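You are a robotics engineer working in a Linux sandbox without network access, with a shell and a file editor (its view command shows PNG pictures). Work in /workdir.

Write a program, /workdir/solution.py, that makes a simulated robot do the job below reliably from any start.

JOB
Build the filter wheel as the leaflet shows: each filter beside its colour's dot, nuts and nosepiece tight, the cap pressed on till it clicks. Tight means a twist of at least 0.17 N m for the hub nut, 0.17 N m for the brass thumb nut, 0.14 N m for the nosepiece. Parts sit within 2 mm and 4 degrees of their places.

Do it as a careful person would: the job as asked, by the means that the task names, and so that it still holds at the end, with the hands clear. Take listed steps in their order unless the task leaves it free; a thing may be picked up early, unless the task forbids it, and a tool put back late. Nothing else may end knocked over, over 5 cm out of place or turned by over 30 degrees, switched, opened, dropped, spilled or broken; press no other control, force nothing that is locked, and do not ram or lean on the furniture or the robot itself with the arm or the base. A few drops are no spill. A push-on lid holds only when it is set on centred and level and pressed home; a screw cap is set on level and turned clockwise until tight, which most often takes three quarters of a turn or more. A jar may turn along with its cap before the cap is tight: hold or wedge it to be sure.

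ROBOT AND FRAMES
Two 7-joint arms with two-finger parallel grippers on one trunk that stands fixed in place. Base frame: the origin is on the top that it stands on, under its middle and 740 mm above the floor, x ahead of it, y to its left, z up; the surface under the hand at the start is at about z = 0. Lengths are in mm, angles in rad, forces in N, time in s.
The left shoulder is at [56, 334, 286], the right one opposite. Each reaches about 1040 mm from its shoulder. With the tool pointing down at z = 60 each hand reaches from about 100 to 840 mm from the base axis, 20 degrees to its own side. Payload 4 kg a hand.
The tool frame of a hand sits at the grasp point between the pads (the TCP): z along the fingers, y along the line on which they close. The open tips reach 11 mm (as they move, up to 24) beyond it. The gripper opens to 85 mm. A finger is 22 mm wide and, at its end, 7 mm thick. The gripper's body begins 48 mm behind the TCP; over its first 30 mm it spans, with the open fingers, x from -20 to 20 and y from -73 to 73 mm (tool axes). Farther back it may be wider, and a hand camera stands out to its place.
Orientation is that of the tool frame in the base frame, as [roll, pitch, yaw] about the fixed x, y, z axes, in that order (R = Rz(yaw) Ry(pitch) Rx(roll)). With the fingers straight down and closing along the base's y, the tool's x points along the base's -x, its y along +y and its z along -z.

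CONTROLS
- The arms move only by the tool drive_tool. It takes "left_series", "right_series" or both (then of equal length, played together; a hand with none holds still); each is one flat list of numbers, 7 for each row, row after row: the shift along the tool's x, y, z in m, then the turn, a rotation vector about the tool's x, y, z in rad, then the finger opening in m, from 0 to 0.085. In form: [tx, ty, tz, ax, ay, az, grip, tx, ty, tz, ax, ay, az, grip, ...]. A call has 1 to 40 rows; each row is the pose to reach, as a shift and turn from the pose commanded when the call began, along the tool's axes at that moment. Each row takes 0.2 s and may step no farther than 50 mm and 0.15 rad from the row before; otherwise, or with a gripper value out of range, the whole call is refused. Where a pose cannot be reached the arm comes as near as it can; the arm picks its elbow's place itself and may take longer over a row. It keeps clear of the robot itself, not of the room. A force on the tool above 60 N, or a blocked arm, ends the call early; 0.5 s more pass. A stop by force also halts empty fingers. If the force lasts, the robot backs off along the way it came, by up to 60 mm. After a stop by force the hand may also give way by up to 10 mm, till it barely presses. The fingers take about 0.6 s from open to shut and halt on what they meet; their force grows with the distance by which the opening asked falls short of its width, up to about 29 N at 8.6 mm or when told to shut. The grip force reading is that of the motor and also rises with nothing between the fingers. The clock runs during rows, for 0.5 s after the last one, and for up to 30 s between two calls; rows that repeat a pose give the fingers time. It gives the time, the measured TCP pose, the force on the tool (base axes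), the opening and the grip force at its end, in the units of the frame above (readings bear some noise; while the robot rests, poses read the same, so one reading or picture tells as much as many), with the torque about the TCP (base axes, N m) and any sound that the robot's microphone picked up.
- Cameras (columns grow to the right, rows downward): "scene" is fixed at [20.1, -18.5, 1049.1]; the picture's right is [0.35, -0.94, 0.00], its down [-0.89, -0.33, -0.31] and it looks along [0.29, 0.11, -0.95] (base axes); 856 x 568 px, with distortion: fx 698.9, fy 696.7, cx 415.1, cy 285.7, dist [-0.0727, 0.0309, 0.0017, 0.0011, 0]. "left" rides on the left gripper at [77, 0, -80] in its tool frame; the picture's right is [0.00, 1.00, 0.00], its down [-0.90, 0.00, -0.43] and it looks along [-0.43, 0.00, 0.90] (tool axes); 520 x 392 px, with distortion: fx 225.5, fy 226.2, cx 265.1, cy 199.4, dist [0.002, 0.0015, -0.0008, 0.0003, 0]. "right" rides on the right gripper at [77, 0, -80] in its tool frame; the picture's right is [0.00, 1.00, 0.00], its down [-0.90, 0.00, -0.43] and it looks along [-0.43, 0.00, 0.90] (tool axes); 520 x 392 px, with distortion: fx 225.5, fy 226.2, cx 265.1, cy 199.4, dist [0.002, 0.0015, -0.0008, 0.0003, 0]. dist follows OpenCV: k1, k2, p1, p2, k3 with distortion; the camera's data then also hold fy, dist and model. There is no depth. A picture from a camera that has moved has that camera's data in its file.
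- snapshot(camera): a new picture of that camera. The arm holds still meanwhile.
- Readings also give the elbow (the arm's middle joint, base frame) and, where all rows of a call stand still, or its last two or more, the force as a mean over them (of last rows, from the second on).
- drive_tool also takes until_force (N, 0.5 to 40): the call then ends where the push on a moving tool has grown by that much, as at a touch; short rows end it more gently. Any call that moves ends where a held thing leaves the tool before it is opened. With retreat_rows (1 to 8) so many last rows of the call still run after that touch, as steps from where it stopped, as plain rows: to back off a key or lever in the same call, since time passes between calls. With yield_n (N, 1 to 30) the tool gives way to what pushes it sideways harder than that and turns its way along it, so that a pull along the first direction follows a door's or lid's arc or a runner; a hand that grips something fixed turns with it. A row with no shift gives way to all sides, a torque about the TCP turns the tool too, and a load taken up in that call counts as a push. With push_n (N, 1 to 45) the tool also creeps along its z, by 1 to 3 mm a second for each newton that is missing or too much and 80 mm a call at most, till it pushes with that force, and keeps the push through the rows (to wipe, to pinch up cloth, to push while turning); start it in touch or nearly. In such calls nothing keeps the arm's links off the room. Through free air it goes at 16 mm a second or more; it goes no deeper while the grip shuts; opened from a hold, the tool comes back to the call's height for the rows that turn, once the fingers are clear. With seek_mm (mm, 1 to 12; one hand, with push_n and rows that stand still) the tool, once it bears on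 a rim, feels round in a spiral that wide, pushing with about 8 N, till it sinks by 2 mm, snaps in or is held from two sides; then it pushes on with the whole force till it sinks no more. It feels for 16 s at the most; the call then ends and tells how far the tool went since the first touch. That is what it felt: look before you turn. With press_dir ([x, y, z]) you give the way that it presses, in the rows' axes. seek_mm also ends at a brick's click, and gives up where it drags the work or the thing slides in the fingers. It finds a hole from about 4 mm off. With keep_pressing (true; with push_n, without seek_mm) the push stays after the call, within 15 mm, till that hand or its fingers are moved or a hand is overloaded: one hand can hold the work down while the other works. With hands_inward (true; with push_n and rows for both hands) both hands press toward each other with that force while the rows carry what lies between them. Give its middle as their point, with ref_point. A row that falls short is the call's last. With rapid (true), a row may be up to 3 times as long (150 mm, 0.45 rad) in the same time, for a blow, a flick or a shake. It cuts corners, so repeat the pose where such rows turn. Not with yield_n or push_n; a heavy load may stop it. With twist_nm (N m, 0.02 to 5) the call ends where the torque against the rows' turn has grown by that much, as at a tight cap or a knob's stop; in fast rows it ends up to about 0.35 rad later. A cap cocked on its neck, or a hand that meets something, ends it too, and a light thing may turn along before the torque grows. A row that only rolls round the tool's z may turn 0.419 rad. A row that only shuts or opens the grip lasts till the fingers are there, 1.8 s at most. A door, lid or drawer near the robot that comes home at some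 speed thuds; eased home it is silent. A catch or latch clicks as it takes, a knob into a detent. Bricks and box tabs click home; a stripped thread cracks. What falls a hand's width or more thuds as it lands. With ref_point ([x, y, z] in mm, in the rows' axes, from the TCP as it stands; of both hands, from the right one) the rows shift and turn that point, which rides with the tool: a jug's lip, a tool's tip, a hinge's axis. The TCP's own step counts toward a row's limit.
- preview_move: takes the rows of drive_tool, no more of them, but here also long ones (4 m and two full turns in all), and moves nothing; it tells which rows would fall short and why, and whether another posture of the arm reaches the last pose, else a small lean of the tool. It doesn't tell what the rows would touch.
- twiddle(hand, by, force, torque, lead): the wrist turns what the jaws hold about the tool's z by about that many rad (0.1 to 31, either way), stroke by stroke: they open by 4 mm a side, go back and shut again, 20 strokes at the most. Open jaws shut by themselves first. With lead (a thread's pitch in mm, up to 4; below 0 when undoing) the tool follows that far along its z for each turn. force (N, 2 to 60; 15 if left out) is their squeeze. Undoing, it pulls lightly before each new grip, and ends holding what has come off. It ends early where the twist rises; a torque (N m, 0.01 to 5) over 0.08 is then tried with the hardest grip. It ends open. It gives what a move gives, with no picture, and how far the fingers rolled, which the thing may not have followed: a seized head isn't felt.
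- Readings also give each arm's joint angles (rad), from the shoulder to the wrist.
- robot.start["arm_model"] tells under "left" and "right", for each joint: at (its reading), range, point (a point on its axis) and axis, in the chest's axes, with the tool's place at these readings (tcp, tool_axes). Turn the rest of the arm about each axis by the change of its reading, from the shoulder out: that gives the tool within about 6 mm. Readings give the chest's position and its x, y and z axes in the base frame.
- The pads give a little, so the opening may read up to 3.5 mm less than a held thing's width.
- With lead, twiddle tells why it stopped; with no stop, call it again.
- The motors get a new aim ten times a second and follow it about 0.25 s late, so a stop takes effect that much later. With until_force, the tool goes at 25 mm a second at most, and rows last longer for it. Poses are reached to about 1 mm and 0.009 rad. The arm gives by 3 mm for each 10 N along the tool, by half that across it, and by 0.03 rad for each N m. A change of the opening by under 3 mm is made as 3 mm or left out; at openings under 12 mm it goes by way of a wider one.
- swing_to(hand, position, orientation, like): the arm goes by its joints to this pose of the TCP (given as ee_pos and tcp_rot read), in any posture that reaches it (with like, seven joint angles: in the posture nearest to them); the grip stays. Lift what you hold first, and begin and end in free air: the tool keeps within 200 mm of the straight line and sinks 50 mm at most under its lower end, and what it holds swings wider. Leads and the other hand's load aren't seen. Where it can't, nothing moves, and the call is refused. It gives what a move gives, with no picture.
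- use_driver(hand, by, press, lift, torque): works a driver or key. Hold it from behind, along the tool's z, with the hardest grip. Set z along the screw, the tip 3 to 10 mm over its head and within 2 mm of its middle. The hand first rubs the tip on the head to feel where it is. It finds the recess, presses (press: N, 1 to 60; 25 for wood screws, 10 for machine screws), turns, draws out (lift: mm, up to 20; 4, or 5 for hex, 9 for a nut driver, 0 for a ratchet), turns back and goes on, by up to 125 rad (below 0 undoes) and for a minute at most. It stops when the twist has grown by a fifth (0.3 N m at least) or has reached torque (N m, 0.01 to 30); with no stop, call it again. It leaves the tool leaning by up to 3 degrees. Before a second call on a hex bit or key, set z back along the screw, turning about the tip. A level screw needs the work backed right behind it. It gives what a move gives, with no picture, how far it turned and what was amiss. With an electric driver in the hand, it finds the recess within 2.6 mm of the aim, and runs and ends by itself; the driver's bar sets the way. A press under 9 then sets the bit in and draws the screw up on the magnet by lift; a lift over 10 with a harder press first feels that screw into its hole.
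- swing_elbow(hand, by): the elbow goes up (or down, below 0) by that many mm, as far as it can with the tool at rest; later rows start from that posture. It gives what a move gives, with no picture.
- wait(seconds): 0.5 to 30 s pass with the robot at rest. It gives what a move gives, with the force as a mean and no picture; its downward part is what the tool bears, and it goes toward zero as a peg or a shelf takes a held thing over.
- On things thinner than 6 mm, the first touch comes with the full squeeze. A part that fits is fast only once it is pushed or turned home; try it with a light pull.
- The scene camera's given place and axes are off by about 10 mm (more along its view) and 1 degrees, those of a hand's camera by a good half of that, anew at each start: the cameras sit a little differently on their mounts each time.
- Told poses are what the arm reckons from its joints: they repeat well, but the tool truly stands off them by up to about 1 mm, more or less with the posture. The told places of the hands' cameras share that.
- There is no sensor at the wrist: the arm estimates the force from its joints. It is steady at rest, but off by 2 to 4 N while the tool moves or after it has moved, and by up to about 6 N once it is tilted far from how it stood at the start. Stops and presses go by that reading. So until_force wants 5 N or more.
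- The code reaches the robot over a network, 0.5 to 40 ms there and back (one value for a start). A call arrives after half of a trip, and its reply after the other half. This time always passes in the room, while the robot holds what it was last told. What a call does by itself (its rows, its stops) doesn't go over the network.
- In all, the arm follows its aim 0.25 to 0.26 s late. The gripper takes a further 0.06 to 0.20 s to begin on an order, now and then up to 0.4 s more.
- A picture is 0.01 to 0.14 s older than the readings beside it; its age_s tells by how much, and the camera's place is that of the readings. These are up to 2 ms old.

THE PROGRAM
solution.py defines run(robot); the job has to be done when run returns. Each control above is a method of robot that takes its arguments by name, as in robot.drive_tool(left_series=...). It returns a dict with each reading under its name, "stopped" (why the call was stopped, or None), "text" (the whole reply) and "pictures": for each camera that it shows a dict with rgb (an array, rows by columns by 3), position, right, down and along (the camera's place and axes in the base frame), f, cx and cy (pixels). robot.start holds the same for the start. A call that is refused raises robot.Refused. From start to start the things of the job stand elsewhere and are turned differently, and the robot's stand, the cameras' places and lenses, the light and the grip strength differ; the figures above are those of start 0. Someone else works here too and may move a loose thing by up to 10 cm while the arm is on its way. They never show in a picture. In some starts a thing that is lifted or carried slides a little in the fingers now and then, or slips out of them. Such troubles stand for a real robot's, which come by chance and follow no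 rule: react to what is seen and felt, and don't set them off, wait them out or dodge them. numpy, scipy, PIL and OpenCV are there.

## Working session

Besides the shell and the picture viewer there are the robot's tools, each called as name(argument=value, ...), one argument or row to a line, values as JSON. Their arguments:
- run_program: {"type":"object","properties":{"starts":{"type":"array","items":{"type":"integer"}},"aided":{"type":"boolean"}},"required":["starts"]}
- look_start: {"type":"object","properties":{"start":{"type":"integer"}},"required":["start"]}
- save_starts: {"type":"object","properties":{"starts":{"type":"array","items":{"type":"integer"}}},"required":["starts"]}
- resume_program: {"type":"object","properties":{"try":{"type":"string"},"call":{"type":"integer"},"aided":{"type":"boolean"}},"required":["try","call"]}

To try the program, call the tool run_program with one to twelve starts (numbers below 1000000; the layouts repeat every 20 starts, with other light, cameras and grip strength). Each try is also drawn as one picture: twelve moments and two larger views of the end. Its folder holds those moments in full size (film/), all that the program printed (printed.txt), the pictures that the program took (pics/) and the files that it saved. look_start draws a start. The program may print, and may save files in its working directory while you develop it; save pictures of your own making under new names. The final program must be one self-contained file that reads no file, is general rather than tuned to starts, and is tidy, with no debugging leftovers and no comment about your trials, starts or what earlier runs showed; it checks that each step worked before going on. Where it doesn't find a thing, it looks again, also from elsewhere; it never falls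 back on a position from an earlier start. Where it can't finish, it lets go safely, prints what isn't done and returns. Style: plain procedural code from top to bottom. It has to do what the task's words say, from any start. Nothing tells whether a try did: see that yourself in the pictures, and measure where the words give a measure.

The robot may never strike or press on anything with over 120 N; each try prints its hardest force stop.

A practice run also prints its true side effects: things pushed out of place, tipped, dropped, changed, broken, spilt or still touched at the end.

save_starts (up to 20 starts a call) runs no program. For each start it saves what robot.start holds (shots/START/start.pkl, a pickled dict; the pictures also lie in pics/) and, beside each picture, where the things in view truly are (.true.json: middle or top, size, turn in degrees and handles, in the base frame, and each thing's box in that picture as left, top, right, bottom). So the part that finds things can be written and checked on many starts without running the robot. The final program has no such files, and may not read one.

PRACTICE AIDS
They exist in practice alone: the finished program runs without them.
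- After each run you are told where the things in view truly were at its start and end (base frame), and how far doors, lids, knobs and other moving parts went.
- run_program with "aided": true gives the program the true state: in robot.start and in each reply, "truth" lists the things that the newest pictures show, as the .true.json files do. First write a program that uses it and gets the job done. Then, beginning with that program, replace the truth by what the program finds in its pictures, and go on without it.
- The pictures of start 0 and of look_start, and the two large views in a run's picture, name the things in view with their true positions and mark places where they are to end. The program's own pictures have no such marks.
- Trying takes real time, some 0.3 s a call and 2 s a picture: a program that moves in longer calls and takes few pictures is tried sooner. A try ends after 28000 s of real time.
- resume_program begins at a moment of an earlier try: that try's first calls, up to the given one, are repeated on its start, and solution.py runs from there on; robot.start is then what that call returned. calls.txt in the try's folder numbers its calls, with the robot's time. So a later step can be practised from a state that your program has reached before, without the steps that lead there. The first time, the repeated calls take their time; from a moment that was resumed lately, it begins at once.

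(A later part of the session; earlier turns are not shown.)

```bash
cd /workdir && ls && wc -l src/*.py dev/*.py && cat src/10_head.py src/20_plan.py
```

```text
__pycache__
dev
mk.sh
pics
runs
shots
solution.py
src
start0
v
   124 src/10_head.py
   261 src/20_plan.py
   118 src/30_move.py
   306 src/40_see.py
   134 src/50_know.py
   289 src/60_work.py
    26 dev/a1.py
    28 dev/a2.py
     8 dev/a3.py
     8 dev/a4.py
    13 dev/crop.py
    14 dev/e1.py
    25 dev/e2.py
    31 dev/e3.py
    36 dev/e4.py
    22 dev/e5.py
    20 dev/e6.py
    16 dev/ev.py
     8 dev/fast.py
    20 dev/fin.py
    10 dev/g1.py
    31 dev/g2.py
    80 dev/geo.py
    34 dev/kin.py
    44 dev/lib0.py
    14 dev/logs.py
    12 dev/mont.py
    47 dev/off.py
    18 dev/ortho.py
    29 dev/p1.py
    29 dev/p2.py
    47 dev/rec.py
     3 dev/st.py
     1 dev/state.py
     4 dev/sub.py
    14 dev/t1.py
    15 dev/t2.py
    16 dev/t3.py
    26 dev/t4.py
    12 dev/t5.py
    19 dev/t6.py
    13 dev/t7.py
    20 dev/t8.py
    10 dev/t9.py
    15 dev/tr.py
   132 dev/x1.py
    12 dev/x2.py
  2214 total
"""Builds the filter wheel with two arms and their hand cameras.

Lengths are in mm, angles in rad. A pose is a 4 x 4 matrix in the base frame. A part's own
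frame has its origin in the middle of its foot; the keyed parts have the shaft's flat towards +y.
"""
import cv2
import numpy as np
from scipy.spatial.transform import Rotation

# ---------------------------------------------------------------- the robot

HANDS = ("left", "right")
OTHER = {"left": "right", "right": "left"}
SIDE = {"left": 1, "right": -1}
SHOULDER = {hand: np.array([60.0, 335.0 * SIDE[hand], 286.0]) for hand in HANDS}
UPPER_ARM, FOREARM, WRIST_TO_TCP = 421.0, 314.0, 309.0
# The robot's columns and mast as upright cylinders: x, y, radius, bottom, top.
ROBOT_BULK = np.array([(60, 332, 52, 0, 700), (60, -332, 52, 0, 700), (0, 0, 53, 0, 75),
                       (44, 0, 38, 75, 108), (0, 0, 32, 75, 200), (-40, 0, 32, 200, 330),
                       (-75, 0, 32, 330, 480)], float)
# The corners of the stretch of table on which parts are looked for.
TABLE = ((20, -620), (700, 620))

# ---------------------------------------------------------------- the parts

FILTERS = {"red filter": -90, "orange filter": -30, "yellow filter": 30,
           "green filter": 90, "blue filter": 150, "purple filter": 210}
# The hues of the coloured parts (of the base: its window) and their leeway, in degrees.
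HUE = {"red filter": (2, 10), "orange filter": (23, 11), "yellow filter": (48, 13), "green filter": (123, 30),
       "blue filter": (-138, 24), "purple filter": (-86, 24), "cap": (48, 13), "thumb nut": (42, 18),
       "cover": (3, 12), "base": (-125, 25)}
# Each part as upright cylinders in its own frame: x, y, radius, top.
BULK = {
    "base": [(x, 0, 68, 18) for x in (-14, 14)] + [(x, y, 30, 18) for x in (-56, 56) for y in (-42, 42)]
    + [(x, 0, radius, top) for x in (-72, 0, 72) for radius, top in ((6, 51), (3.5, 61))],
    "carousel": [(0, 0, 58, 6), (0, 0, 11, 18)],
    "keeper": [(0, 0, 56, 3), (0, 0, 11, 13)],
    "cover": [(0, 0, 63, 28), (0, 0, 17, 48.5), (0, -40, 18, 33.5), (72, 0, 9, 28), (-72, 0, 9, 28)],
    "hub nut": [(0, 0, 11, 11)],
    "thumb nut": [(0, 0, 11, 12)],
    "nosepiece": [(0, 0, 18, 12), (0, 0, 15.5, 40)],
    "cap": [(0, 0, 19, 14)],
    **{name: [(0, 0, 14, 16.5)] for name in FILTERS},
}
# Where the fingers take a part: its width there, and the height of their tips over its foot.
GRIP = {"carousel": (22, 7.5), "keeper": (22, 4), "cover": (34, 35), "hub nut": (22, 2),
        "thumb nut": (22, 2.5), "nosepiece": (31, 25), "cap": (38, 3),
        **{name: (28, 6.5) for name in FILTERS}}
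# The leaflet's steps: the part, the part that it goes onto, and its place there (x, y, z, turn).
STEPS = [("carousel", "base", (0, 0, 20, 0))]
STEPS += [(name, "carousel", (40 * np.cos(turn), 40 * np.sin(turn), 1, turn)) for name, turn in
          [(colour + " filter", np.radians(FILTERS[colour + " filter"]))
           for colour in ("red", "orange", "yellow", "purple", "blue", "green")]]
STEPS += [("keeper", "base", (0, 0, 38, 0)), ("hub nut", "base", (0, 0, 50.7, 0)), ("cover", "base", (0, 0, 18, 0)),
          ("thumb nut", "base", (72, 0, 46, 0)), ("thumb nut", "base", (-72, 0, 46, 0)),
          ("nosepiece", "cover", (0, -40, 29.3, 0)), ("cap", "nosepiece", (0, 0, 28.5, 0))]
# How far above its place a part first meets its mate, and where it rests before it is screwed or pressed home.
ENTRY = {"carousel": (31, 0), "keeper": (13, 0), "cover": (15, 0), "hub nut": (10.5, 5.5), "thumb nut": (12, 5.5),
         "nosepiece": (5, 2.5), "cap": (11.5, 1.5), **{name: (5, 0) for name in FILTERS}}
# The twist asked of the threaded parts, in N m: their due, and some more for the wrist's rough sense of it.
TWIST = {"hub nut": 0.25, "thumb nut": 0.25, "nosepiece": 0.25}
PITCH = 0.85

# ---------------------------------------------------------------- what the program knows

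readings = {}                                     # the robot's newest readings
sounds = []                                       # what the microphone has picked up
opening = {hand: 85.0 for hand in HANDS}          # the opening asked of each gripper
offset = {hand: np.zeros(3) for hand in HANDS}    # what makes the arms agree on where the base is
mount = {}                                        # each camera's pose in its tool frame
balance = {}                                      # the gains that make the table grey, by camera
held = {hand: None for hand in HANDS}             # (name, pose in the tool frame)
sighting = {}                                     # where the camera saw each held part when it was taken
things = []                                       # the loose parts: name, pose, lost, failed grasps
fitted = []                                       # the parts on the base: (name, pose on the base)


# ---------------------------------------------------------------- geometry

def wrap(angle):
    return (angle + np.pi) % (2 * np.pi) - np.pi


def frame(position=(0, 0, 0), turn=(0, 0, 0)):
    pose = np.eye(4)
    pose[:3, :3] = cv2.Rodrigues(np.array(turn, float))[0]
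    pose[:3, 3] = position
    return pose


def upright(x, y, z=0.0, yaw=0.0):
    return frame((x, y, z), (0, 0, yaw))


def shifted(pose, shift):
    return frame(shift) @ pose


def apply(pose, points):
    return points @ pose[:3, :3].T + pose[:3, 3]


def heading(pose):
    return np.arctan2(pose[1, 0], pose[0, 0])


def turn_of(pose):
    return Rotation.from_matrix(pose[:3, :3]).as_rotvec()


def apart(one, other):
    return np.linalg.norm(one[:2, 3] - other[:2, 3])


def tool_down(position, yaw, lean=0.0):
    """The tool with its fingers down and its camera towards yaw; the wrist leans that way too."""
    return frame(position, (0, 0, yaw)) @ frame(turn=(0, lean, 0)) @ np.diag([1.0, -1, -1, 1])


def tip_reach(width):
    """How far the finger tips stand beyond the TCP at this opening."""
    return np.sqrt(57.5 ** 2 - (width / 2 - 5.5) ** 2) - 33


# ---------------------------------------------------------------- reach and clearance

def arm_shape(hand, pose):
    """The elbow-up joint angles for a tool pose (roughly), and how far the wrist is from the shoulder."""
    wrist = pose[:3, 3] - WRIST_TO_TCP * pose[:3, 2] - SHOULDER[hand]
    span, bearing = np.linalg.norm(wrist), np.arctan2(wrist[1], wrist[0])
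    side = np.clip(span, 110, 730)
    bend = np.pi - np.arccos((UPPER_ARM ** 2 + FOREARM ** 2 - side ** 2) / (2 * UPPER_ARM * FOREARM))
    lift = np.arccos(wrist[2] / span) - np.arccos((UPPER_ARM ** 2 + side ** 2 - FOREARM ** 2) / (2 * UPPER_ARM * side))
    forearm = [np.sin(lift + bend) * np.cos(bearing), np.sin(lift + bend) * np.sin(bearing), np.cos(lift + bend)]
    flex = np.arccos(np.clip(pose[:3, 2] @ forearm, -1, 1))
    return np.array([-SIDE[hand] * bearing, lift, 0, bend, 0, flex, -SIDE[hand] * twist(hand, pose)]), span


def twist(hand, pose):
    """How far the wrist is rolled from its middle, where the camera faces away from the shoulder."""
    wrist = pose[:3, 3] - WRIST_TO_TCP * pose[:3, 2] - SHOULDER[hand]
    return wrap(heading(pose) - np.arctan2(wrist[1], wrist[0]))


def in_reach(hand, pose, spare=0.0):
    joints, span = arm_shape(hand, pose)
    return 252 + spare < span < 705 - spare and joints[5] < 1.95 and abs(joints[6]) < 2.75


def hand_balls(width):
    """The gripper, its camera and the wrist as balls in the tool frame: x, y, z, radius."""
    tip, half = tip_reach(width), width / 2
    balls = [(0, 0, -80, 40), (0, 0, -130, 46), (0, 0, -190, 46), (0, 0, -250, 46), (0, 0, -309, 52),
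             (80, 0, -84, 25), (48, 0, -92, 18), (50, 22, -168, 36), (50, -22, -168, 36)]
    for sign in (1, -1):
        balls += [(x, sign * (half + 3.5), tip - back, 5.5) for x in (-6, 6) for back in (5.5, 16, 27)]
        balls += [(0, sign * (half + 13), tip - 50, 14), (0, sign * (0.45 * half + 35), -48, 20)]
    return np.array(balls, float)


def part_balls(name, grasp):
    """The lower rim of a held part as balls in the tool frame."""
    angles = np.arange(12) * np.pi / 6
    rims = [np.stack([x + (radius - 3) * np.cos(angles), y + (radius - 3) * np.sin(angles), 3 + 0 * angles], 1)
            for x, y, radius, _ in BULK[name]]
    centres = apply(grasp, np.vstack(rims))
    return np.c_[centres, np.full(len(centres), 3.0)]


def height_of(name):
    return max(piece[3] for piece in BULK[name])


def bulk_of(name, pose):
    bulk = np.array(BULK[name], float)
    feet = apply(pose, np.c_[bulk[:, :2], np.zeros(len(bulk))])
    return np.c_[feet[:, :2], bulk[:, 2], feet[:, 2], feet[:, 2] + bulk[:, 3]]


def scene(but=None):
    """The name and pose of all that stands on the table or on the base."""
    parts = [(thing["name"], thing["pose"]) for thing in things if thing is not but]
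    return parts + [(name, pose @ place) for base, pose in parts if base == "base" for name, place in fitted]


def obstacles(but=None):
    return np.vstack([ROBOT_BULK] + [bulk_of(name, pose) for name, pose in scene(but)])


def clearance(poses, balls, bulk):
    """The least gap between the balls, carried through the poses, and the cylinders."""
    centres = np.vstack([apply(pose, balls[:, :3]) for pose in poses])[:, None]
    across = np.linalg.norm(centres[..., :2] - bulk[:, :2], axis=2) - bulk[:, 2]
    along = np.maximum(bulk[:, 3] - centres[..., 2], centres[..., 2] - bulk[:, 4])
    gaps = np.hypot(np.maximum(across, 0), np.maximum(along, 0)) + np.minimum(np.maximum(across, along), 0)
    return (gaps.min(1) - np.tile(balls[:, 3], len(poses))).min()


def trespass(pose, balls):
    """How far the balls reach into the room's edge: the wall on the right, the leaflet leaning at the back."""
    centres, radii = apply(pose, balls[:, :3]), balls[:, 3]
    wall = radii - centres[:, 1] - 500
    leaflet = np.minimum(centres[:, 0] + radii - 0.7 * centres[:, 2] - 460, 330 + radii - np.abs(centres[:, 1]))
    return max(wall.max(), leaflet.max(), 0)


def sweep(hand, start, end, step=32.0, detour=(0, 0)):
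    """Poses from start to end, round the shoulder, with the wrist rolling through its middle."""
    ends = []
    for pose in (start, end):
        out = pose[:2, 3] - SHOULDER[hand][:2]
        bearing = np.arctan2(out[1], out[0])
        yaw = bearing + wrap(heading(pose) - twist(hand, pose) - bearing) + twist(hand, pose)
        lean = turn_of(np.linalg.inv(tool_down((0, 0, 0), yaw)) @ pose)
        ends.append(np.r_[np.linalg.norm(out), bearing, pose[2, 3], yaw, lean])
    change = ends[1] - ends[0]
    length = np.linalg.norm([change[0], change[1] * max(ends[0][0], ends[1][0]), change[2]])
    turning = abs(change[3]) + np.linalg.norm(change[4:])
    count = int(np.ceil(max((length + 2 * np.linalg.norm(detour)) / step, turning / 0.12, 1)))
    poses = []
    for share in np.arange(1, count + 1) / count:
        radius, bearing, z, yaw, *lean = ends[0] + change * share
        place = SHOULDER[hand][:2] + radius * np.array([np.cos(bearing), np.sin(bearing)])
        poses.append(tool_down((*(place + np.sin(np.pi * share) * np.array(detour)), z), yaw) @ frame(turn=lean))
    return poses


def line(start, end, step=32.0):
    """Poses on the straight way from start to end."""
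    shift, turn = end[:3, 3] - start[:3, 3], turn_of(np.linalg.inv(start) @ end)
    count = int(np.ceil(max(np.linalg.norm(shift) / step, np.linalg.norm(turn) / 0.12, 1)))
    return [shifted(start, shift * k / count) @ frame(turn=turn * k / count) for k in range(1, count + 1)]


def loaded_balls(hand):
    balls = hand_balls(opening[hand])
    return np.vstack([balls, part_balls(*held[hand])]) if held[hand] else balls


def headroom(hand, pose):
    """How far the hand has to rise from this pose to pass, with its load, over all parts."""
    balls = loaded_balls(hand)
    ceiling = max([61.0] + list(obstacles()[len(ROBOT_BULK):, 4])) + 12
    return max(ceiling - (apply(pose, balls[:, :3])[:, 2] - balls[:, 3]).min(), 0)


def high_route(hand, start, goal):
    """A way over the top of all parts; near the mast and the columns it comes in from the front."""
    balls, bulk = loaded_balls(hand), obstacles()
    overs = []
    for pose in (start, goal):
        rise = headroom(hand, pose)
        overs.append([shifted(pose, (0, 0, rise)), shifted(pose, (0.7 * rise, 0, rise)),
                      shifted(pose, (max(240 - pose[0, 3], 0), 0, rise))])
    best = None
    for leave, arrive in sorted(np.ndindex(3, 3), key=sum):
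        first, last = overs[0][leave], overs[1][arrive]
        up = line(start, overs[0][min(leave, 1)]) + (line(overs[0][1], first) if leave == 2 else [])
        down = (line(last, overs[1][1]) if arrive == 2 else []) + line(overs[1][min(arrive, 1)], goal)
        way = up + sweep(hand, first, last) + down
        gap = min(clearance(way, balls, ROBOT_BULK), 20)
        if leave or arrive:
            gap = min(gap, 20 + clearance(way, balls, bulk)) - 1
        gap -= 50 * (not all(in_reach(hand, pose, -6) for pose in way))
        if best is None or gap > best[0]:
            best = gap, way
        if gap >= 19:
            break
    return best[1]


def lowest_pass(hand, pose, bulk):
    """The least height of the TCP at which the hand and its load, turned as in this pose, pass over what stands there."""
    name, grasp = held[hand]
    balls, pieces = hand_balls(opening[hand]), bulk_of(name, pose @ grasp)
    centres = apply(pose, balls[:, :3])
    discs = np.vstack([np.c_[centres[:, :2], balls[:, 3], centres[:, 2] - balls[:, 3]], pieces[:, :4]])
    under = np.linalg.norm(discs[:, None, :2] - bulk[:, :2], axis=2) < discs[:, None, 2] + bulk[:, 2] + 9
    over_table = height_of(name) - GRIP[name][1] + 5 - pieces[0, 3]
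    return pose[2, 3] + np.where(under, bulk[:, 4] + 8 - discs[:, None, 3], over_table).max(initial=over_table)


def low_route(hand, start, goal):
    """A way that keeps the load low and, where it can, takes it round the other parts; None if there is none."""
    balls, bulk = loaded_balls(hand), obstacles()[len(ROBOT_BULK):]
    deepest = max(trespass(start, balls), trespass(goal, balls)) + 3
    nearest = min(clearance([start, goal], balls, ROBOT_BULK) - 2, 15)
    options = []
    for detour in np.ndindex(5, 5):
        way = [start] + sweep(hand, start, goal, 20, min(apart(start, goal) / 4, 55) * (np.array(detour) - 2))
        floors = np.array([lowest_pass(hand, pose, bulk) for pose in way])
        floors[[0, -1]] = np.maximum(floors[[0, -1]], (start[2, 3], goal[2, 3]))
        rows_off = np.abs(np.subtract.outer(np.arange(len(way)), np.arange(len(way))))
        heights = (floors - 20 * np.maximum(rows_off - 1, 0)).max(1)
        way = [shifted(pose, (0, 0, height - pose[2, 3])) for pose, height in zip(way, heights)]
        steps = [apart(one, other) for one, other in zip(way, way[1:])]
        options.append((np.dot(steps, [(pose @ held[hand][1])[2, 3] for pose in way[1:]]), way))
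    for _, way in sorted(options, key=lambda option: option[0]):
        if all(in_reach(hand, pose, -6) and trespass(pose, balls) < deepest for pose in way):
            if clearance(way, balls, ROBOT_BULK) > nearest:
                return line(start, way[0], 20) + way[1:] + line(way[-1], goal, 20)
    return None


def route(hand, start, goal):
    """A load is carried low, so that it has not far to fall, provided that all that stands in its way is known."""
    return held[hand] and not missing() and low_route(hand, start, goal) or high_route(hand, start, goal)


# ---------------------------------------------------------------- choosing a hand and a grasp

WIDER, LOOSER = 20, 7                      # how much the fingers open beyond a part's width to take it and to let go
LEANS = (0, 6, 12, 18, 24, 30, 35, 40, -10, -20)   # in degrees; leaning out, a hand reaches nearer to its own shoulder


def grasp_pose(name, pose, yaw, lean=0.0):
    """The tool's pose with its finger tips beside the part."""
    width, height = GRIP[name]
    aside = np.clip(20 * lean, -6, 6)
    tips = pose[:3, 3] + (0, 0, height + (11 - abs(aside)) * abs(np.sin(lean)))
    return tool_down(tips, yaw, lean) @ frame((-aside, 0, -tip_reach(width)))


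def grasp_cost(hand, goal, width, bulk):
    """How awkward it is to bring the fingers, opened to this width, down to the goal."""
    way = [shifted(goal, (0, 0, rise)) for rise in (0, 15, 35, 70)]
    if not (in_reach(hand, way[0]) and in_reach(hand, way[-1])):
        return np.inf
    balls = hand_balls(width)
    gap = clearance(way, balls, bulk)
    if gap < 1.5:
        return np.inf
    return (0.5 * twist(hand, goal) ** 2 + 8 / gap + trespass(goal, balls) / 15 + max(arm_shape(hand, goal)[1] - 600, 0) / 50
            + max(-SIDE[hand] * goal[1, 3] - 120, 0) / 100)


def best_grasp(hand, thing, goal, leans=(0,), keep_turn=False):
    """The cheapest way for a hand to take a thing to the goal.

    Gives its cost, the hand, the tool's lean, and the tool's yaw at the thing and at the goal.
    With keep_turn the thing has to arrive turned as the goal is.
    """
    name, start = thing["name"], thing["pose"]
    width, bulk = GRIP[name][0], obstacles(but=thing)
    turns = np.radians(np.arange(0, 360, 15))
    takes, gives = heading(start) + turns, heading(goal) + turns
    penalty = sum(2 + 2 * np.cos(takes - yaw) for failed, yaw in thing["failed"] if failed == hand)
    best = (np.inf, hand, 0, 0, 0)
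    for lean in np.radians(leans):
        taking = [grasp_cost(hand, grasp_pose(name, start, yaw, lean), width + WIDER, bulk) for yaw in takes]
        taking = np.array(taking) + penalty + 6 * abs(lean)
        if taking.min() < best[0]:
            giving = [grasp_cost(hand, grasp_pose(name, goal, yaw, lean), width + LOOSER, bulk) for yaw in gives]
            costs = np.add.outer(taking, giving)
            if keep_turn:
                costs[~np.eye(len(turns), dtype=bool)] = np.inf
            take, give = np.unravel_index(costs.argmin(), costs.shape)
            best = min(best, (costs[take, give], hand, lean, takes[take], gives[give]))
    return best


def free_spots(name, near, but=None):
    """Places on the table with room for the part and the fingers, the handiest first."""
    spots = np.array([(x, y) for x in range(170, 471, 20) for y in range(-400, 401, 20)], float)
    bulk = obstacles(but)
    radius = max(np.hypot(x, y) + radius for x, y, radius, _ in BULK[name])
    room = (np.linalg.norm(spots[:, None] - bulk[:, :2], axis=2) - bulk[:, 2]).min(1) - radius
    room = np.minimum(room, 475 - radius - spots[:, 0] + np.maximum(np.abs(spots[:, 1]) - 330, 0))
    ranks = np.linalg.norm(spots - near[:2, 3], axis=1) - 5 * np.minimum(room, 45)
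    return [upright(*spots[index]) for index in np.argsort(ranks) if room[index] > 12]


def plan(thing, seat):
    """How to take a thing to its seat: a grasp, and a free spot if it has to be set down and taken anew on the way."""
    keyed = thing["name"] in KEYED
    options = [(best_grasp(hand, thing, seat, keep_turn=keyed), None) for hand in HANDS]
    if min(grasp[0] for grasp, _ in options) > 12:
        for spot in free_spots(thing["name"], seat, but=thing)[:120:6]:
            onward = min(best_grasp(hand, {**thing, "pose": spot, "failed": []}, seat, keep_turn=keyed)[0] for hand in HANDS)
            if onward < 12 and apart(spot, thing["pose"]) > 30:
                cost, *grasp = min(best_grasp(hand, thing, spot, LEANS) for hand in HANDS)
                options.append(((cost + onward + 3, *grasp), spot))
                if sum(np.isfinite(grasp[0]) for grasp, _ in options[2:]) == 3:
                    break
    return min(options, key=lambda option: option[0][0])
```

```bash
cd /workdir && cat src/30_move.py src/40_see.py
```

```text
# ---------------------------------------------------------------- moving

def note(reply):
    readings.update(reply)
    if reply.get("heard"):
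        sounds.append(str(reply["heard"]))
    return reply


def tool(hand):
    pose = frame(readings[hand + "_ee_pos"] + offset[hand])
    pose[:3, :3] = Rotation.from_euler("xyz", readings[hand + "_tcp_rot"]).as_matrix()
    return pose


def rows(hand, poses):
    back = np.linalg.inv(tool(hand))
    series = []
    for pose in poses:
        step = back @ pose
        series += [*(step[:3, 3] / 1000), *turn_of(step), opening[hand] / 1000]
    return {hand + "_series": [float(value) for value in series]}


def drive(robot, hand, poses, **options):
    """Plays the poses; tells whether the call ran to its end."""
    return not note(robot.drive_tool(**rows(hand, poses), **options))["stopped"]


def straight(robot, hand, goal, step=32.0, **options):
    return drive(robot, hand, line(tool(hand), goal, step)[:39] + [goal], **options)


def rise(robot, hand, height, step=12.0, **options):
    return straight(robot, hand, shifted(tool(hand), (0, 0, height)), step, **options)


def set_fingers(robot, hand, width):
    opening[hand] = float(np.clip(width, 0, 85))
    drive(robot, hand, [tool(hand)] * 2)


def raise_elbow(robot, hand):
    """Rolling the wrist lets the elbow wander sideways; this brings it back over the arm's line."""
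    pose = tool(hand)
    out = (pose[:3, 3] - WRIST_TO_TCP * pose[:3, 2] - SHOULDER[hand])[:2]
    elbow = (np.array(readings[hand + "_elbow"]) - SHOULDER[hand])[:2]
    if abs(out[0] * elbow[1] - out[1] * elbow[0]) > 70 * np.linalg.norm(out):
        note(robot.swing_elbow(hand=hand, by=150))


def swing(robot, hand, goal):
    """Goes to the goal by the joints, into the elbow-up posture."""
    try:
        note(robot.swing_to(hand=hand, position=goal[:3, 3].tolist(), like=arm_shape(hand, goal)[0].tolist(),
                            orientation=Rotation.from_matrix(goal[:3, :3]).as_euler("xyz").tolist()))
    except robot.Refused:
        return False
    return is_at(hand, goal)


def is_at(hand, goal):
    error = np.linalg.inv(tool(hand)) @ goal
    return np.linalg.norm(error[:3, 3]) < 5 and np.linalg.norm(turn_of(error)) < 0.04


def gripping(hand):
    return -4.5 < readings[hand + "_opening"] - GRIP[held[hand][0]][0] < 2


def travel(robot, hand, goal):
    """Takes the hand over the parts to the goal; tells whether it got there."""
    for _ in range(2):
        way = [tool(hand)]
        for pose in route(hand, way[0], goal):
            if not np.allclose(way[-1], pose, atol=1e-3):
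                way.append(pose)
        way = way[1:] + [goal]
        while way:
            rolled = np.cumsum([abs(wrap(heading(b) - heading(a))) for a, b in zip([tool(hand)] + way, way)])
            count = min(int((rolled < 1.7).sum()) + 2, 38)
            leg, way = way[:count], way[count:]
            if not drive(robot, hand, leg) or not is_at(hand, leg[-1]):
                break
            raise_elbow(robot, hand)
        else:
            return True
        if held[hand] and not gripping(hand):
            return False
        if headroom(hand, tool(hand)) < 5:
            swing(robot, hand, tool(hand))
    return False


def rest_pose(hand):
    """High up on the hand's own side, where the upper arm stands upright and out of the other's way."""
    return tool_down((290, 490, 340), 0.4) if hand == "left" else tool_down((340, -410, 340), 0.0)


def park(robot, hand):
    return is_at(hand, rest_pose(hand)) or travel(robot, hand, rest_pose(hand))


def hover(robot, hand, goal):
    """Takes the hand high over the goal, and back so far that its camera looks straight down on it."""
    above = shifted(goal, (0, 0, max(headroom(hand, goal), 40)))
    for back in (60, 40, 20):
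        pose = shifted(above, -back * above[:3, 0] * (1, 1, 0))
        if in_reach(hand, pose) and clearance([pose], loaded_balls(hand), ROBOT_BULK) > 10:
            return travel(robot, hand, pose)
    return travel(robot, hand, above)


def come_down(robot, hand, goal):
    """Moves level till the hand is over the goal, and then down to it."""
    above = shifted(goal, (0, 0, tool(hand)[2, 3] - goal[2, 3]))
    way = line(tool(hand), above, 25) + [above] + line(above, goal, 14)
    return drive(robot, hand, way + [goal]) and is_at(hand, goal)


# ---------------------------------------------------------------- what the parts look like

# The colour inside an edge less the colour outside it; EITHER takes any contrast.
LIGHT, DARK, EITHER = np.ones(3) / 3, -np.ones(3) / 3, np.zeros(3)
# An edge shows while the cosine between its outward normal and the way to the camera lies in this range.
# Seen from well behind, an edge hides the shadow at its foot.
NEAR, FAR, WELL_BEHIND, ALL_ROUND = (0, 1), (-1, 0), (-1, -0.12), (-1, 1)
CHROMA = np.array([[1, -0.5, -0.5], [0, 0.866, -0.866]])


def tint(name):
    hue = np.radians(HUE[name][0])
    return np.array([np.cos(hue), np.sin(hue)]) @ CHROMA


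def spoke(radius, degrees):
    return radius * np.cos(np.radians(degrees)), radius * np.sin(np.radians(degrees))


def circle(middle, z, radius, count, tone, side=ALL_ROUND, arc=(0, 360)):
    """Points on a round edge, as rows of x, y, z, the outward normal's x and y, side and tone."""
    x, y = spoke(1, arc[0] + (arc[1] - arc[0]) * (np.arange(count) + 0.5) / count)
    return np.c_[middle[0] + radius * x, middle[1] + radius * y, 0 * x + z, x, y, np.tile([*side, *tone], (count, 1))]


def segment(start, end, z, count, tone, side=ALL_ROUND):
    """The same for a straight edge with its outside on the right."""
    x, y = np.linspace(start, end, count).T
    along = np.subtract(end, start) / np.linalg.norm(np.subtract(end, start))
    return np.c_[x, y, np.tile([z, along[1], -along[0], *side, *tone], (count, 1))]


AXIS, WINDOW, POSTS = (0, 0), (0, -40), ((72, 0), (-72, 0))
BASE_SIDES = [((-68, -68.1), (68, -68.1)), ((82.1, -54), (82.1, 54)),
              ((68, 68.1), (-68, 68.1)), ((-82.1, 54), (-82.1, -54))]
EDGES = {name: np.vstack(edges) for name, edges in {
    "base": [circle(WINDOW, 18, 14.1, 32, LIGHT), circle(WINDOW, 18, 11.9, 32, DARK), circle((0, 16), 18, 2.5, 10, LIGHT)]
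    + [segment(*ends, 17.1, 24, DARK, WELL_BEHIND) for ends in BASE_SIDES],
    "carousel": [circle(AXIS, 6, 58, 72, LIGHT)]
    + [circle(spoke(40, angle), 6, 12.25, 20, DARK) for angle in FILTERS.values()]
    + [circle(spoke(18.8, angle), 6, 4.4, 10, tint(name)) for name, angle in FILTERS.items()],
    "keeper": [circle(AXIS, 3, 56, 72, DARK, FAR), circle(AXIS, 0, 56, 72, DARK, NEAR), circle((0, 7.45), 13, 2.2, 8, LIGHT)]
    + [circle(spoke(40, angle), z, 10.4, 20, LIGHT, side) for angle in FILTERS.values() for z, side in ((3, NEAR), (0, FAR))],
    "cover": [circle(AXIS, 28, 63, 90, tint("cover"), FAR), circle(AXIS, 0, 63, 90, tint("cover"), NEAR),
              circle(WINDOW, 33.5, 17.8, 36, -tint("cover"), NEAR), circle(WINDOW, 33.5, 17.8, 36, LIGHT, FAR),
              circle(WINDOW, 33.5, 14.7, 36, DARK)]
    + [circle(post, 28, 9, 16, tint("cover"), FAR, (way - 85, way + 85)) for post, way in zip(POSTS, (0, 180))]
    + [circle(post, 28, 3.4, 12, -tint("cover"), NEAR) for post in POSTS],
    "hub nut": [circle(AXIS, 10.7, 10.5, 36, EITHER), circle(AXIS, 10.7, 3.5, 18, DARK)],
    "thumb nut": [circle(AXIS, 11.7, 10.5, 36, EITHER), circle(AXIS, 11.7, 3.5, 18, DARK)],
    "nosepiece": [circle(AXIS, 39.2, 15.8, 36, EITHER), circle(AXIS, 39.8, 11.9, 48, DARK)],
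    "cap": [circle(AXIS, 13.3, 18.9, 54, tint("cap"))],
    **{name: [circle(AXIS, 15.8, 13.8, 48, tint(name))] for name in FILTERS},
}.items()}
# The ring by which a part is searched for (middle, z, radius), and the radius at which its colour is read.
RING = {"base": (WINDOW, 18, 13, 7), "carousel": (AXIS, 6, 58, 55), "keeper": (AXIS, 3, 56, 53),
        "cover": (AXIS, 28, 63, 59), "hub nut": (AXIS, 11, 11, 7), "thumb nut": (AXIS, 12, 11, 7),
        "nosepiece": (AXIS, 40, 13.5, 13.5), "cap": (AXIS, 14, 19, 15),
        **{name: (AXIS, 16.5, 14, 12) for name in FILTERS}}
# The marks that tell the six like turns of a disc apart: place and colour.
MARKS = {"carousel": [((*spoke(18.8, angle), 6), tint(name)) for name, angle in FILTERS.items()],
         "keeper": [((0, 7.45, 13), LIGHT)]}
KEYED = ("base", "carousel", "keeper", "cover")


# ---------------------------------------------------------------- pictures

def told_mount(hand, picture):
    camera = frame(picture["position"])
    camera[:3, :3] = Rotation.from_matrix(np.array([picture[key] for key in ("right", "down", "along")]).T).as_matrix()
    return np.linalg.inv(tool(hand)) @ camera


def look(robot, hand):
    """A picture from a hand's camera, with what is needed to measure in it."""
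    picture = robot.snapshot(camera=hand)["pictures"][hand]
    image = cv2.GaussianBlur(picture["rgb"].astype(np.float32), (0, 0), 0.6)
    if hand not in mount:
        mount[hand] = told_mount(hand, picture)
        balance[hand] = 110 / np.median(image[:200, 100:-100], (0, 1))
    return {"hand": hand, "lens": picture, "image": image * balance[hand].astype(np.float32), "tool": tool(hand),
            "width": readings[hand + "_opening"], "held": held[hand]}


def eye(view):
    return view["tool"] @ mount[view["hand"]]


def project(view, points):
    camera, lens = eye(view), view["lens"]
    local = (points - camera[:3, 3]) @ camera[:3, :3]
    depth = np.maximum(local[..., 2], 1.0)
    x, y = np.clip(local[..., 0] / depth, -2, 2), np.clip(local[..., 1] / depth, -2, 2)
    k1, k2, p1, p2 = lens["dist"][:4]
    square = x * x + y * y
    scale = 1 + square * (k1 + k2 * square)
    return np.stack([lens["cx"] + lens["f"] * (x * scale + 2 * p1 * x * y + p2 * (square + 2 * x * x)),
                     lens["cy"] + lens["fy"] * (y * scale + 2 * p2 * x * y + p1 * (square + 2 * y * y))], -1)


def sample(view, pixels):
    grid = pixels.astype(np.float32).reshape(len(pixels), -1, 2)
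    colours = cv2.remap(view["image"], grid, None, cv2.INTER_CUBIC, borderMode=cv2.BORDER_REPLICATE)
    return colours.reshape(*pixels.shape[:-1], 3)


def in_picture(view, points):
    """Which points lie in the picture and not behind the gripper."""
    pixels = project(view, points)
    free = ((pixels > 4) & (pixels < np.array(view["image"].shape[1::-1]) - 5)).all(-1)
    back = np.linalg.inv(view["tool"])
    camera = apply(back, eye(view)[:3, 3])
    rays = apply(back, points) - camera
    tip, half = tip_reach(view["width"]), view["width"] / 2
    boxes = [((-22, -75, -80), (22, 75, -44))]
    for sign in (1, -1):
        boxes += [((-12.5, sign * (half - 1), tip - 40), (12.5, sign * (half + 11), tip + 1.5)),
                  ((-16, sign * (half + 4), tip - 60), (16, sign * (half + 26), tip - 27)),
                  ((-21, sign * (half / 2 + 2), -50), (21, sign * (half / 2 + 52), tip - 42))]
    for corners in boxes:
        one, other = ((corner - camera) / (rays + 1e-9) for corner in corners)
        free &= np.minimum(one, other).max(-1) > np.minimum(np.maximum(one, other).min(-1), 1)
    return free


def hidden_by(name, pose, camera, points, own=False):
    """Which points a part hides from the camera; its own edges are not hidden by the piece that they lie on."""
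    back = np.linalg.inv(pose)
    points, camera = apply(back, points), apply(back, camera)
    rays = camera - points
    hidden = np.zeros(points.shape[:-1], bool)
    for x, y, radius, top in BULK[name]:
        low, high = (np.clip((z - points[..., 2]) / rays[..., 2], 0, 1) for z in (0, top))
        offset = points[..., :2] - (x, y)
        nearest = np.clip(-(offset * rays[..., :2]).sum(-1) / ((rays[..., :2] ** 2).sum(-1) + 1e-9), low, high)
        crossed = np.linalg.norm(offset + nearest[..., None] * rays[..., :2], axis=-1) < radius + 0.5
        crossed &= (high - low) * rays[..., 2] > 1
        hidden |= crossed & ~(own & (np.linalg.norm(offset, axis=-1) < radius + 1))
    return hidden


def visible(view, name, pose, points):
    """Which points of a part show in the view, for all that is known to stand about."""
    camera = eye(view)[:3, 3]
    free = in_picture(view, points) & ~hidden_by(name, pose, camera, points, own=True)
    others = [(other, place) for other, place in scene() if apart(place, pose) < 170]
    if view["held"]:
        others.append((view["held"][0], view["tool"] @ view["held"][1]))
    for other, place in others:
        if other != name or np.linalg.norm(place[:3, 3] - pose[:3, 3]) > 30 and name == "thumb nut":
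            free &= ~hidden_by(other, place, camera, points)
    return free


# ---------------------------------------------------------------- measuring a part by its edges

def edges_in(view, name, pose):
    """The part's edge points that show: in space, in the picture, their normals there, and their tones."""
    model = EDGES[name]
    points = apply(pose, model[:, :3])
    normals = model[:, 3:5] @ pose[:3, :2].T
    rays = eye(view)[:3, 3] - points
    facing = (rays * normals).sum(1) / np.linalg.norm(rays, axis=1)
    shown = (model[:, 5] < facing) & (facing < model[:, 6]) & visible(view, name, pose, points)
    points, normals = points[shown], normals[shown]
    pixels = project(view, points)
    along = project(view, points + 0.1 * np.cross(pose[:3, 2], normals)) - pixels
    across = along[:, ::-1] * (-1, 1) / (np.linalg.norm(along, axis=1)[:, None] + 1e-9)
    return points, pixels, across, model[shown, 7:]


def find_edges(view, pixels, across, tones, reach):
    """How far along its normal each point finds its edge, and how clear that edge is (0 to 1)."""
    steps = np.arange(-reach - 1, reach + 1.01, 0.5)
    spots = pixels[:, None] + steps[:, None] * across[:, None]
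    aside = 0.7 * across[:, None, ::-1] * (1, -1)
    profiles = (sample(view, spots + aside) + sample(view, spots - aside)) / 2
    drops = profiles[:, :-2] - profiles[:, 2:]
    contrast = np.where(tones.any(1)[:, None], (drops * tones[:, None]).sum(2), np.linalg.norm(drops, axis=2) / 1.73)
    before, middle, after = contrast[:, :-2], contrast[:, 1:-1], contrast[:, 2:]
    peaks = np.where((middle >= before) & (middle >= after), middle, 0) * (1 - 0.5 * (steps[2:-2] / reach) ** 2)
    best = np.arange(len(pixels)), peaks.argmax(1)
    bend = np.minimum(before[best] - 2 * middle[best] + after[best], -1e-6)
    offsets = steps[2:-2][best[1]] + np.clip(0.25 * (before[best] - after[best]) / bend, -0.25, 0.25)
    return offsets, np.clip((peaks[best] - 2) / 8, 0, 1)


def motions(pivot, points):
    """How the points move for a shift along, and a turn about, each axis of the pivot (a turn of 1 is 0.01 rad)."""
    axes = pivot[:3, :3].T
    return np.array([np.broadcast_to(axis, points.shape) for axis in axes]
                    + [0.01 * np.cross(axis, points - pivot[:3, 3]) for axis in axes])


def fit(name, pose, views, free="xy", reaches=(5, 3, 2, 1.5), calibrate=False):
    """Moves the part's pose till its edges lie on those in the views; gives it with the share that do.

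    free names what may change: the place (x, y, z), the tilt (a, b) and, of a keyed part, the turn.
    With calibrate, the mount of the views' camera is fitted too. Bright faces look a little larger
    than they are; that swell is one more unknown, so that it is not taken for nearness.
    """
    loose = np.array([axis in free for axis in "xyzab"] + [name in KEYED] + [calibrate] * 6)
    damping = np.diag([0.03] * loose.sum() + [6.0])
    for reach in reaches:
        slopes, offsets, clearness = [], [], []
        for view in views:
            points, pixels, across, tones = edges_in(view, name, pose)
            if len(points) >= 8:
                moves = np.concatenate([motions(pose, points), -motions(eye(view), points)])[loose]
                shifts = ((project(view, points + 0.01 * moves) - pixels) * across).sum(2).T / 0.01
                slopes.append(np.c_[shifts, np.where(tones.sum(1) < -0.5, -1, 1)])
                found = find_edges(view, pixels, across, tones, reach)
                offsets.append(found[0])
                clearness.append(found[1])
        if not slopes:
            return pose, 0.0
        slopes, offsets, clearness = np.vstack(slopes), np.concatenate(offsets), np.concatenate(clearness)
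        misses, change = offsets, np.zeros(12)
        for softness in (reach, reach / 2, reach / 4, reach / 4):
            weighted = slopes.T * clearness / (1 + (misses / softness) ** 2)
            solution = np.linalg.solve(weighted @ slopes + damping, weighted @ offsets)
            solution[-1] = np.clip(solution[-1], -0.6, 0.6)
            misses, change[loose] = offsets - slopes @ solution, solution[:-1]
        pose = pose @ frame(change[:3], 0.01 * change[3:6])
        if calibrate:
            mount[views[0]["hand"]] = mount[views[0]["hand"]] @ frame(change[6:9], 0.01 * change[9:])
    return pose, float((clearness * (np.abs(misses) < 0.9)).sum() / (len(misses) + 4))


# ---------------------------------------------------------------- finding parts

def ring_places(name, views, corners):
    """The places between two corners of the table where the views show most of the part's ring."""
    _, z, radius, _ = RING[name]
    cell, margin = 1.5, radius + 6
    x, y = np.meshgrid(*(np.arange(low - margin, high + margin, cell) for low, high in zip(*corners)))
    points = np.stack([x, y, 0 * x + z], -1)
    grain, seen = np.zeros(x.shape, complex), np.zeros(x.shape)
    for view in views:
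        camera = eye(view)[:3, 3]
        near = np.hypot(x - camera[0], y - camera[1]) < 1.2 * camera[2]
        if near.any():
            part = np.ix_(near.any(1), near.any(0))
            weight = near[part] & in_picture(view, points[part])
            if view["held"]:
                weight &= ~hidden_by(view["held"][0], view["tool"] @ view["held"][1], camera, points[part])
            flat = sample(view, project(view, points[part]))
            slope = (cv2.Sobel(flat, -1, 1, 0) + 1j * cv2.Sobel(flat, -1, 0, 1)) / 8
            grain[part] += weight * (slope ** 2).mean(2) / ((np.abs(slope) ** 2).mean(2) + 12)
            seen[part] += weight
    span = np.arange(-int(margin / cell), int(margin / cell) + 1) * cell
    spokes = span[None] + 1j * span[:, None] + 1e-9
    band = np.exp(-0.5 * ((np.abs(spokes) - radius) / 1.2) ** 2)
    band /= band.sum()
    kernel = band * (spokes / np.abs(spokes)) ** 2
    score = cv2.filter2D(grain.real, -1, kernel.real) + cv2.filter2D(grain.imag, -1, kernel.imag)
    score /= cv2.filter2D(seen, -1, band) + 0.4
    peaks = np.argwhere((score == cv2.dilate(score, np.ones((13, 13)))) & (score > 0.1))
    return [points[row, column, :2] for row, column in sorted(peaks, key=lambda peak: -score[tuple(peak)])[:40]]


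def colours_at(name, pose, views, points):
    points = apply(pose, points)
    return np.vstack([sample(view, project(view, points))[visible(view, name, pose, points)] for view in views])


def has_colour(name, place, views):
    """Whether the ring at this place has the part's colour, or none if the part is grey."""
    middle, z, _, radius = RING[name]
    pose = upright(*(place - middle))
    colours = colours_at(name, pose, views, circle(middle, z, radius, 24, EITHER)[:, :3])
    if len(colours) < 6:
        return False
    chroma = colours @ CHROMA.T / (colours.mean(1)[:, None] + 20)
    strong = np.linalg.norm(chroma, axis=1) > 0.2
    if name not in HUE:
        return strong.mean() < 0.25
    hue, leeway = HUE[name]
    misses = wrap(np.arctan2(chroma[:, 1], chroma[:, 0]) - np.radians(hue))
    return strong.mean() > 0.3 and abs(np.median(misses[strong])) < np.radians(leeway)


def recognise(name, place, views, free):
    """The part's pose if its ring lies at this place, and the share of its edges that the views bear out."""
    turns = np.radians(np.arange(0, 60 if name in MARKS else 360, 10)) if name in KEYED else [0]
    poses = [upright(*place, 0, turn) @ np.linalg.inv(upright(*RING[name][0])) for turn in turns]
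    reaches = (7, 3, 1.5) if name in KEYED else (3, 2, 1.5)
    pose, share = max((fit(name, pose, views, free, reaches) for pose in poses), key=lambda result: result[1])
    if name in MARKS:
        poses = [pose @ upright(0, 0, 0, turn) for turn in np.arange(6) * np.pi / 3]
        pose = max(poses, key=lambda pose: marks_match(name, pose, views))
        pose, share = fit(name, pose, views, free, (2, 1.5))
    return pose, share


def marks_match(name, pose, views):
    return sum((colours_at(name, pose, views, np.array([point])) @ tone).sum() for point, tone in MARKS[name])


def find(name, views, corners=TABLE, free="xy"):
    """The poses at which the views show such a part, with their scores, the best first."""
    places = [place for place in ring_places(name, views, corners) if has_colour(name, place, views)]
    found = [recognise(name, place, views, free) for place in places[:2 if name in KEYED else 8]]
    return sorted(found, key=lambda result: -result[1])
```

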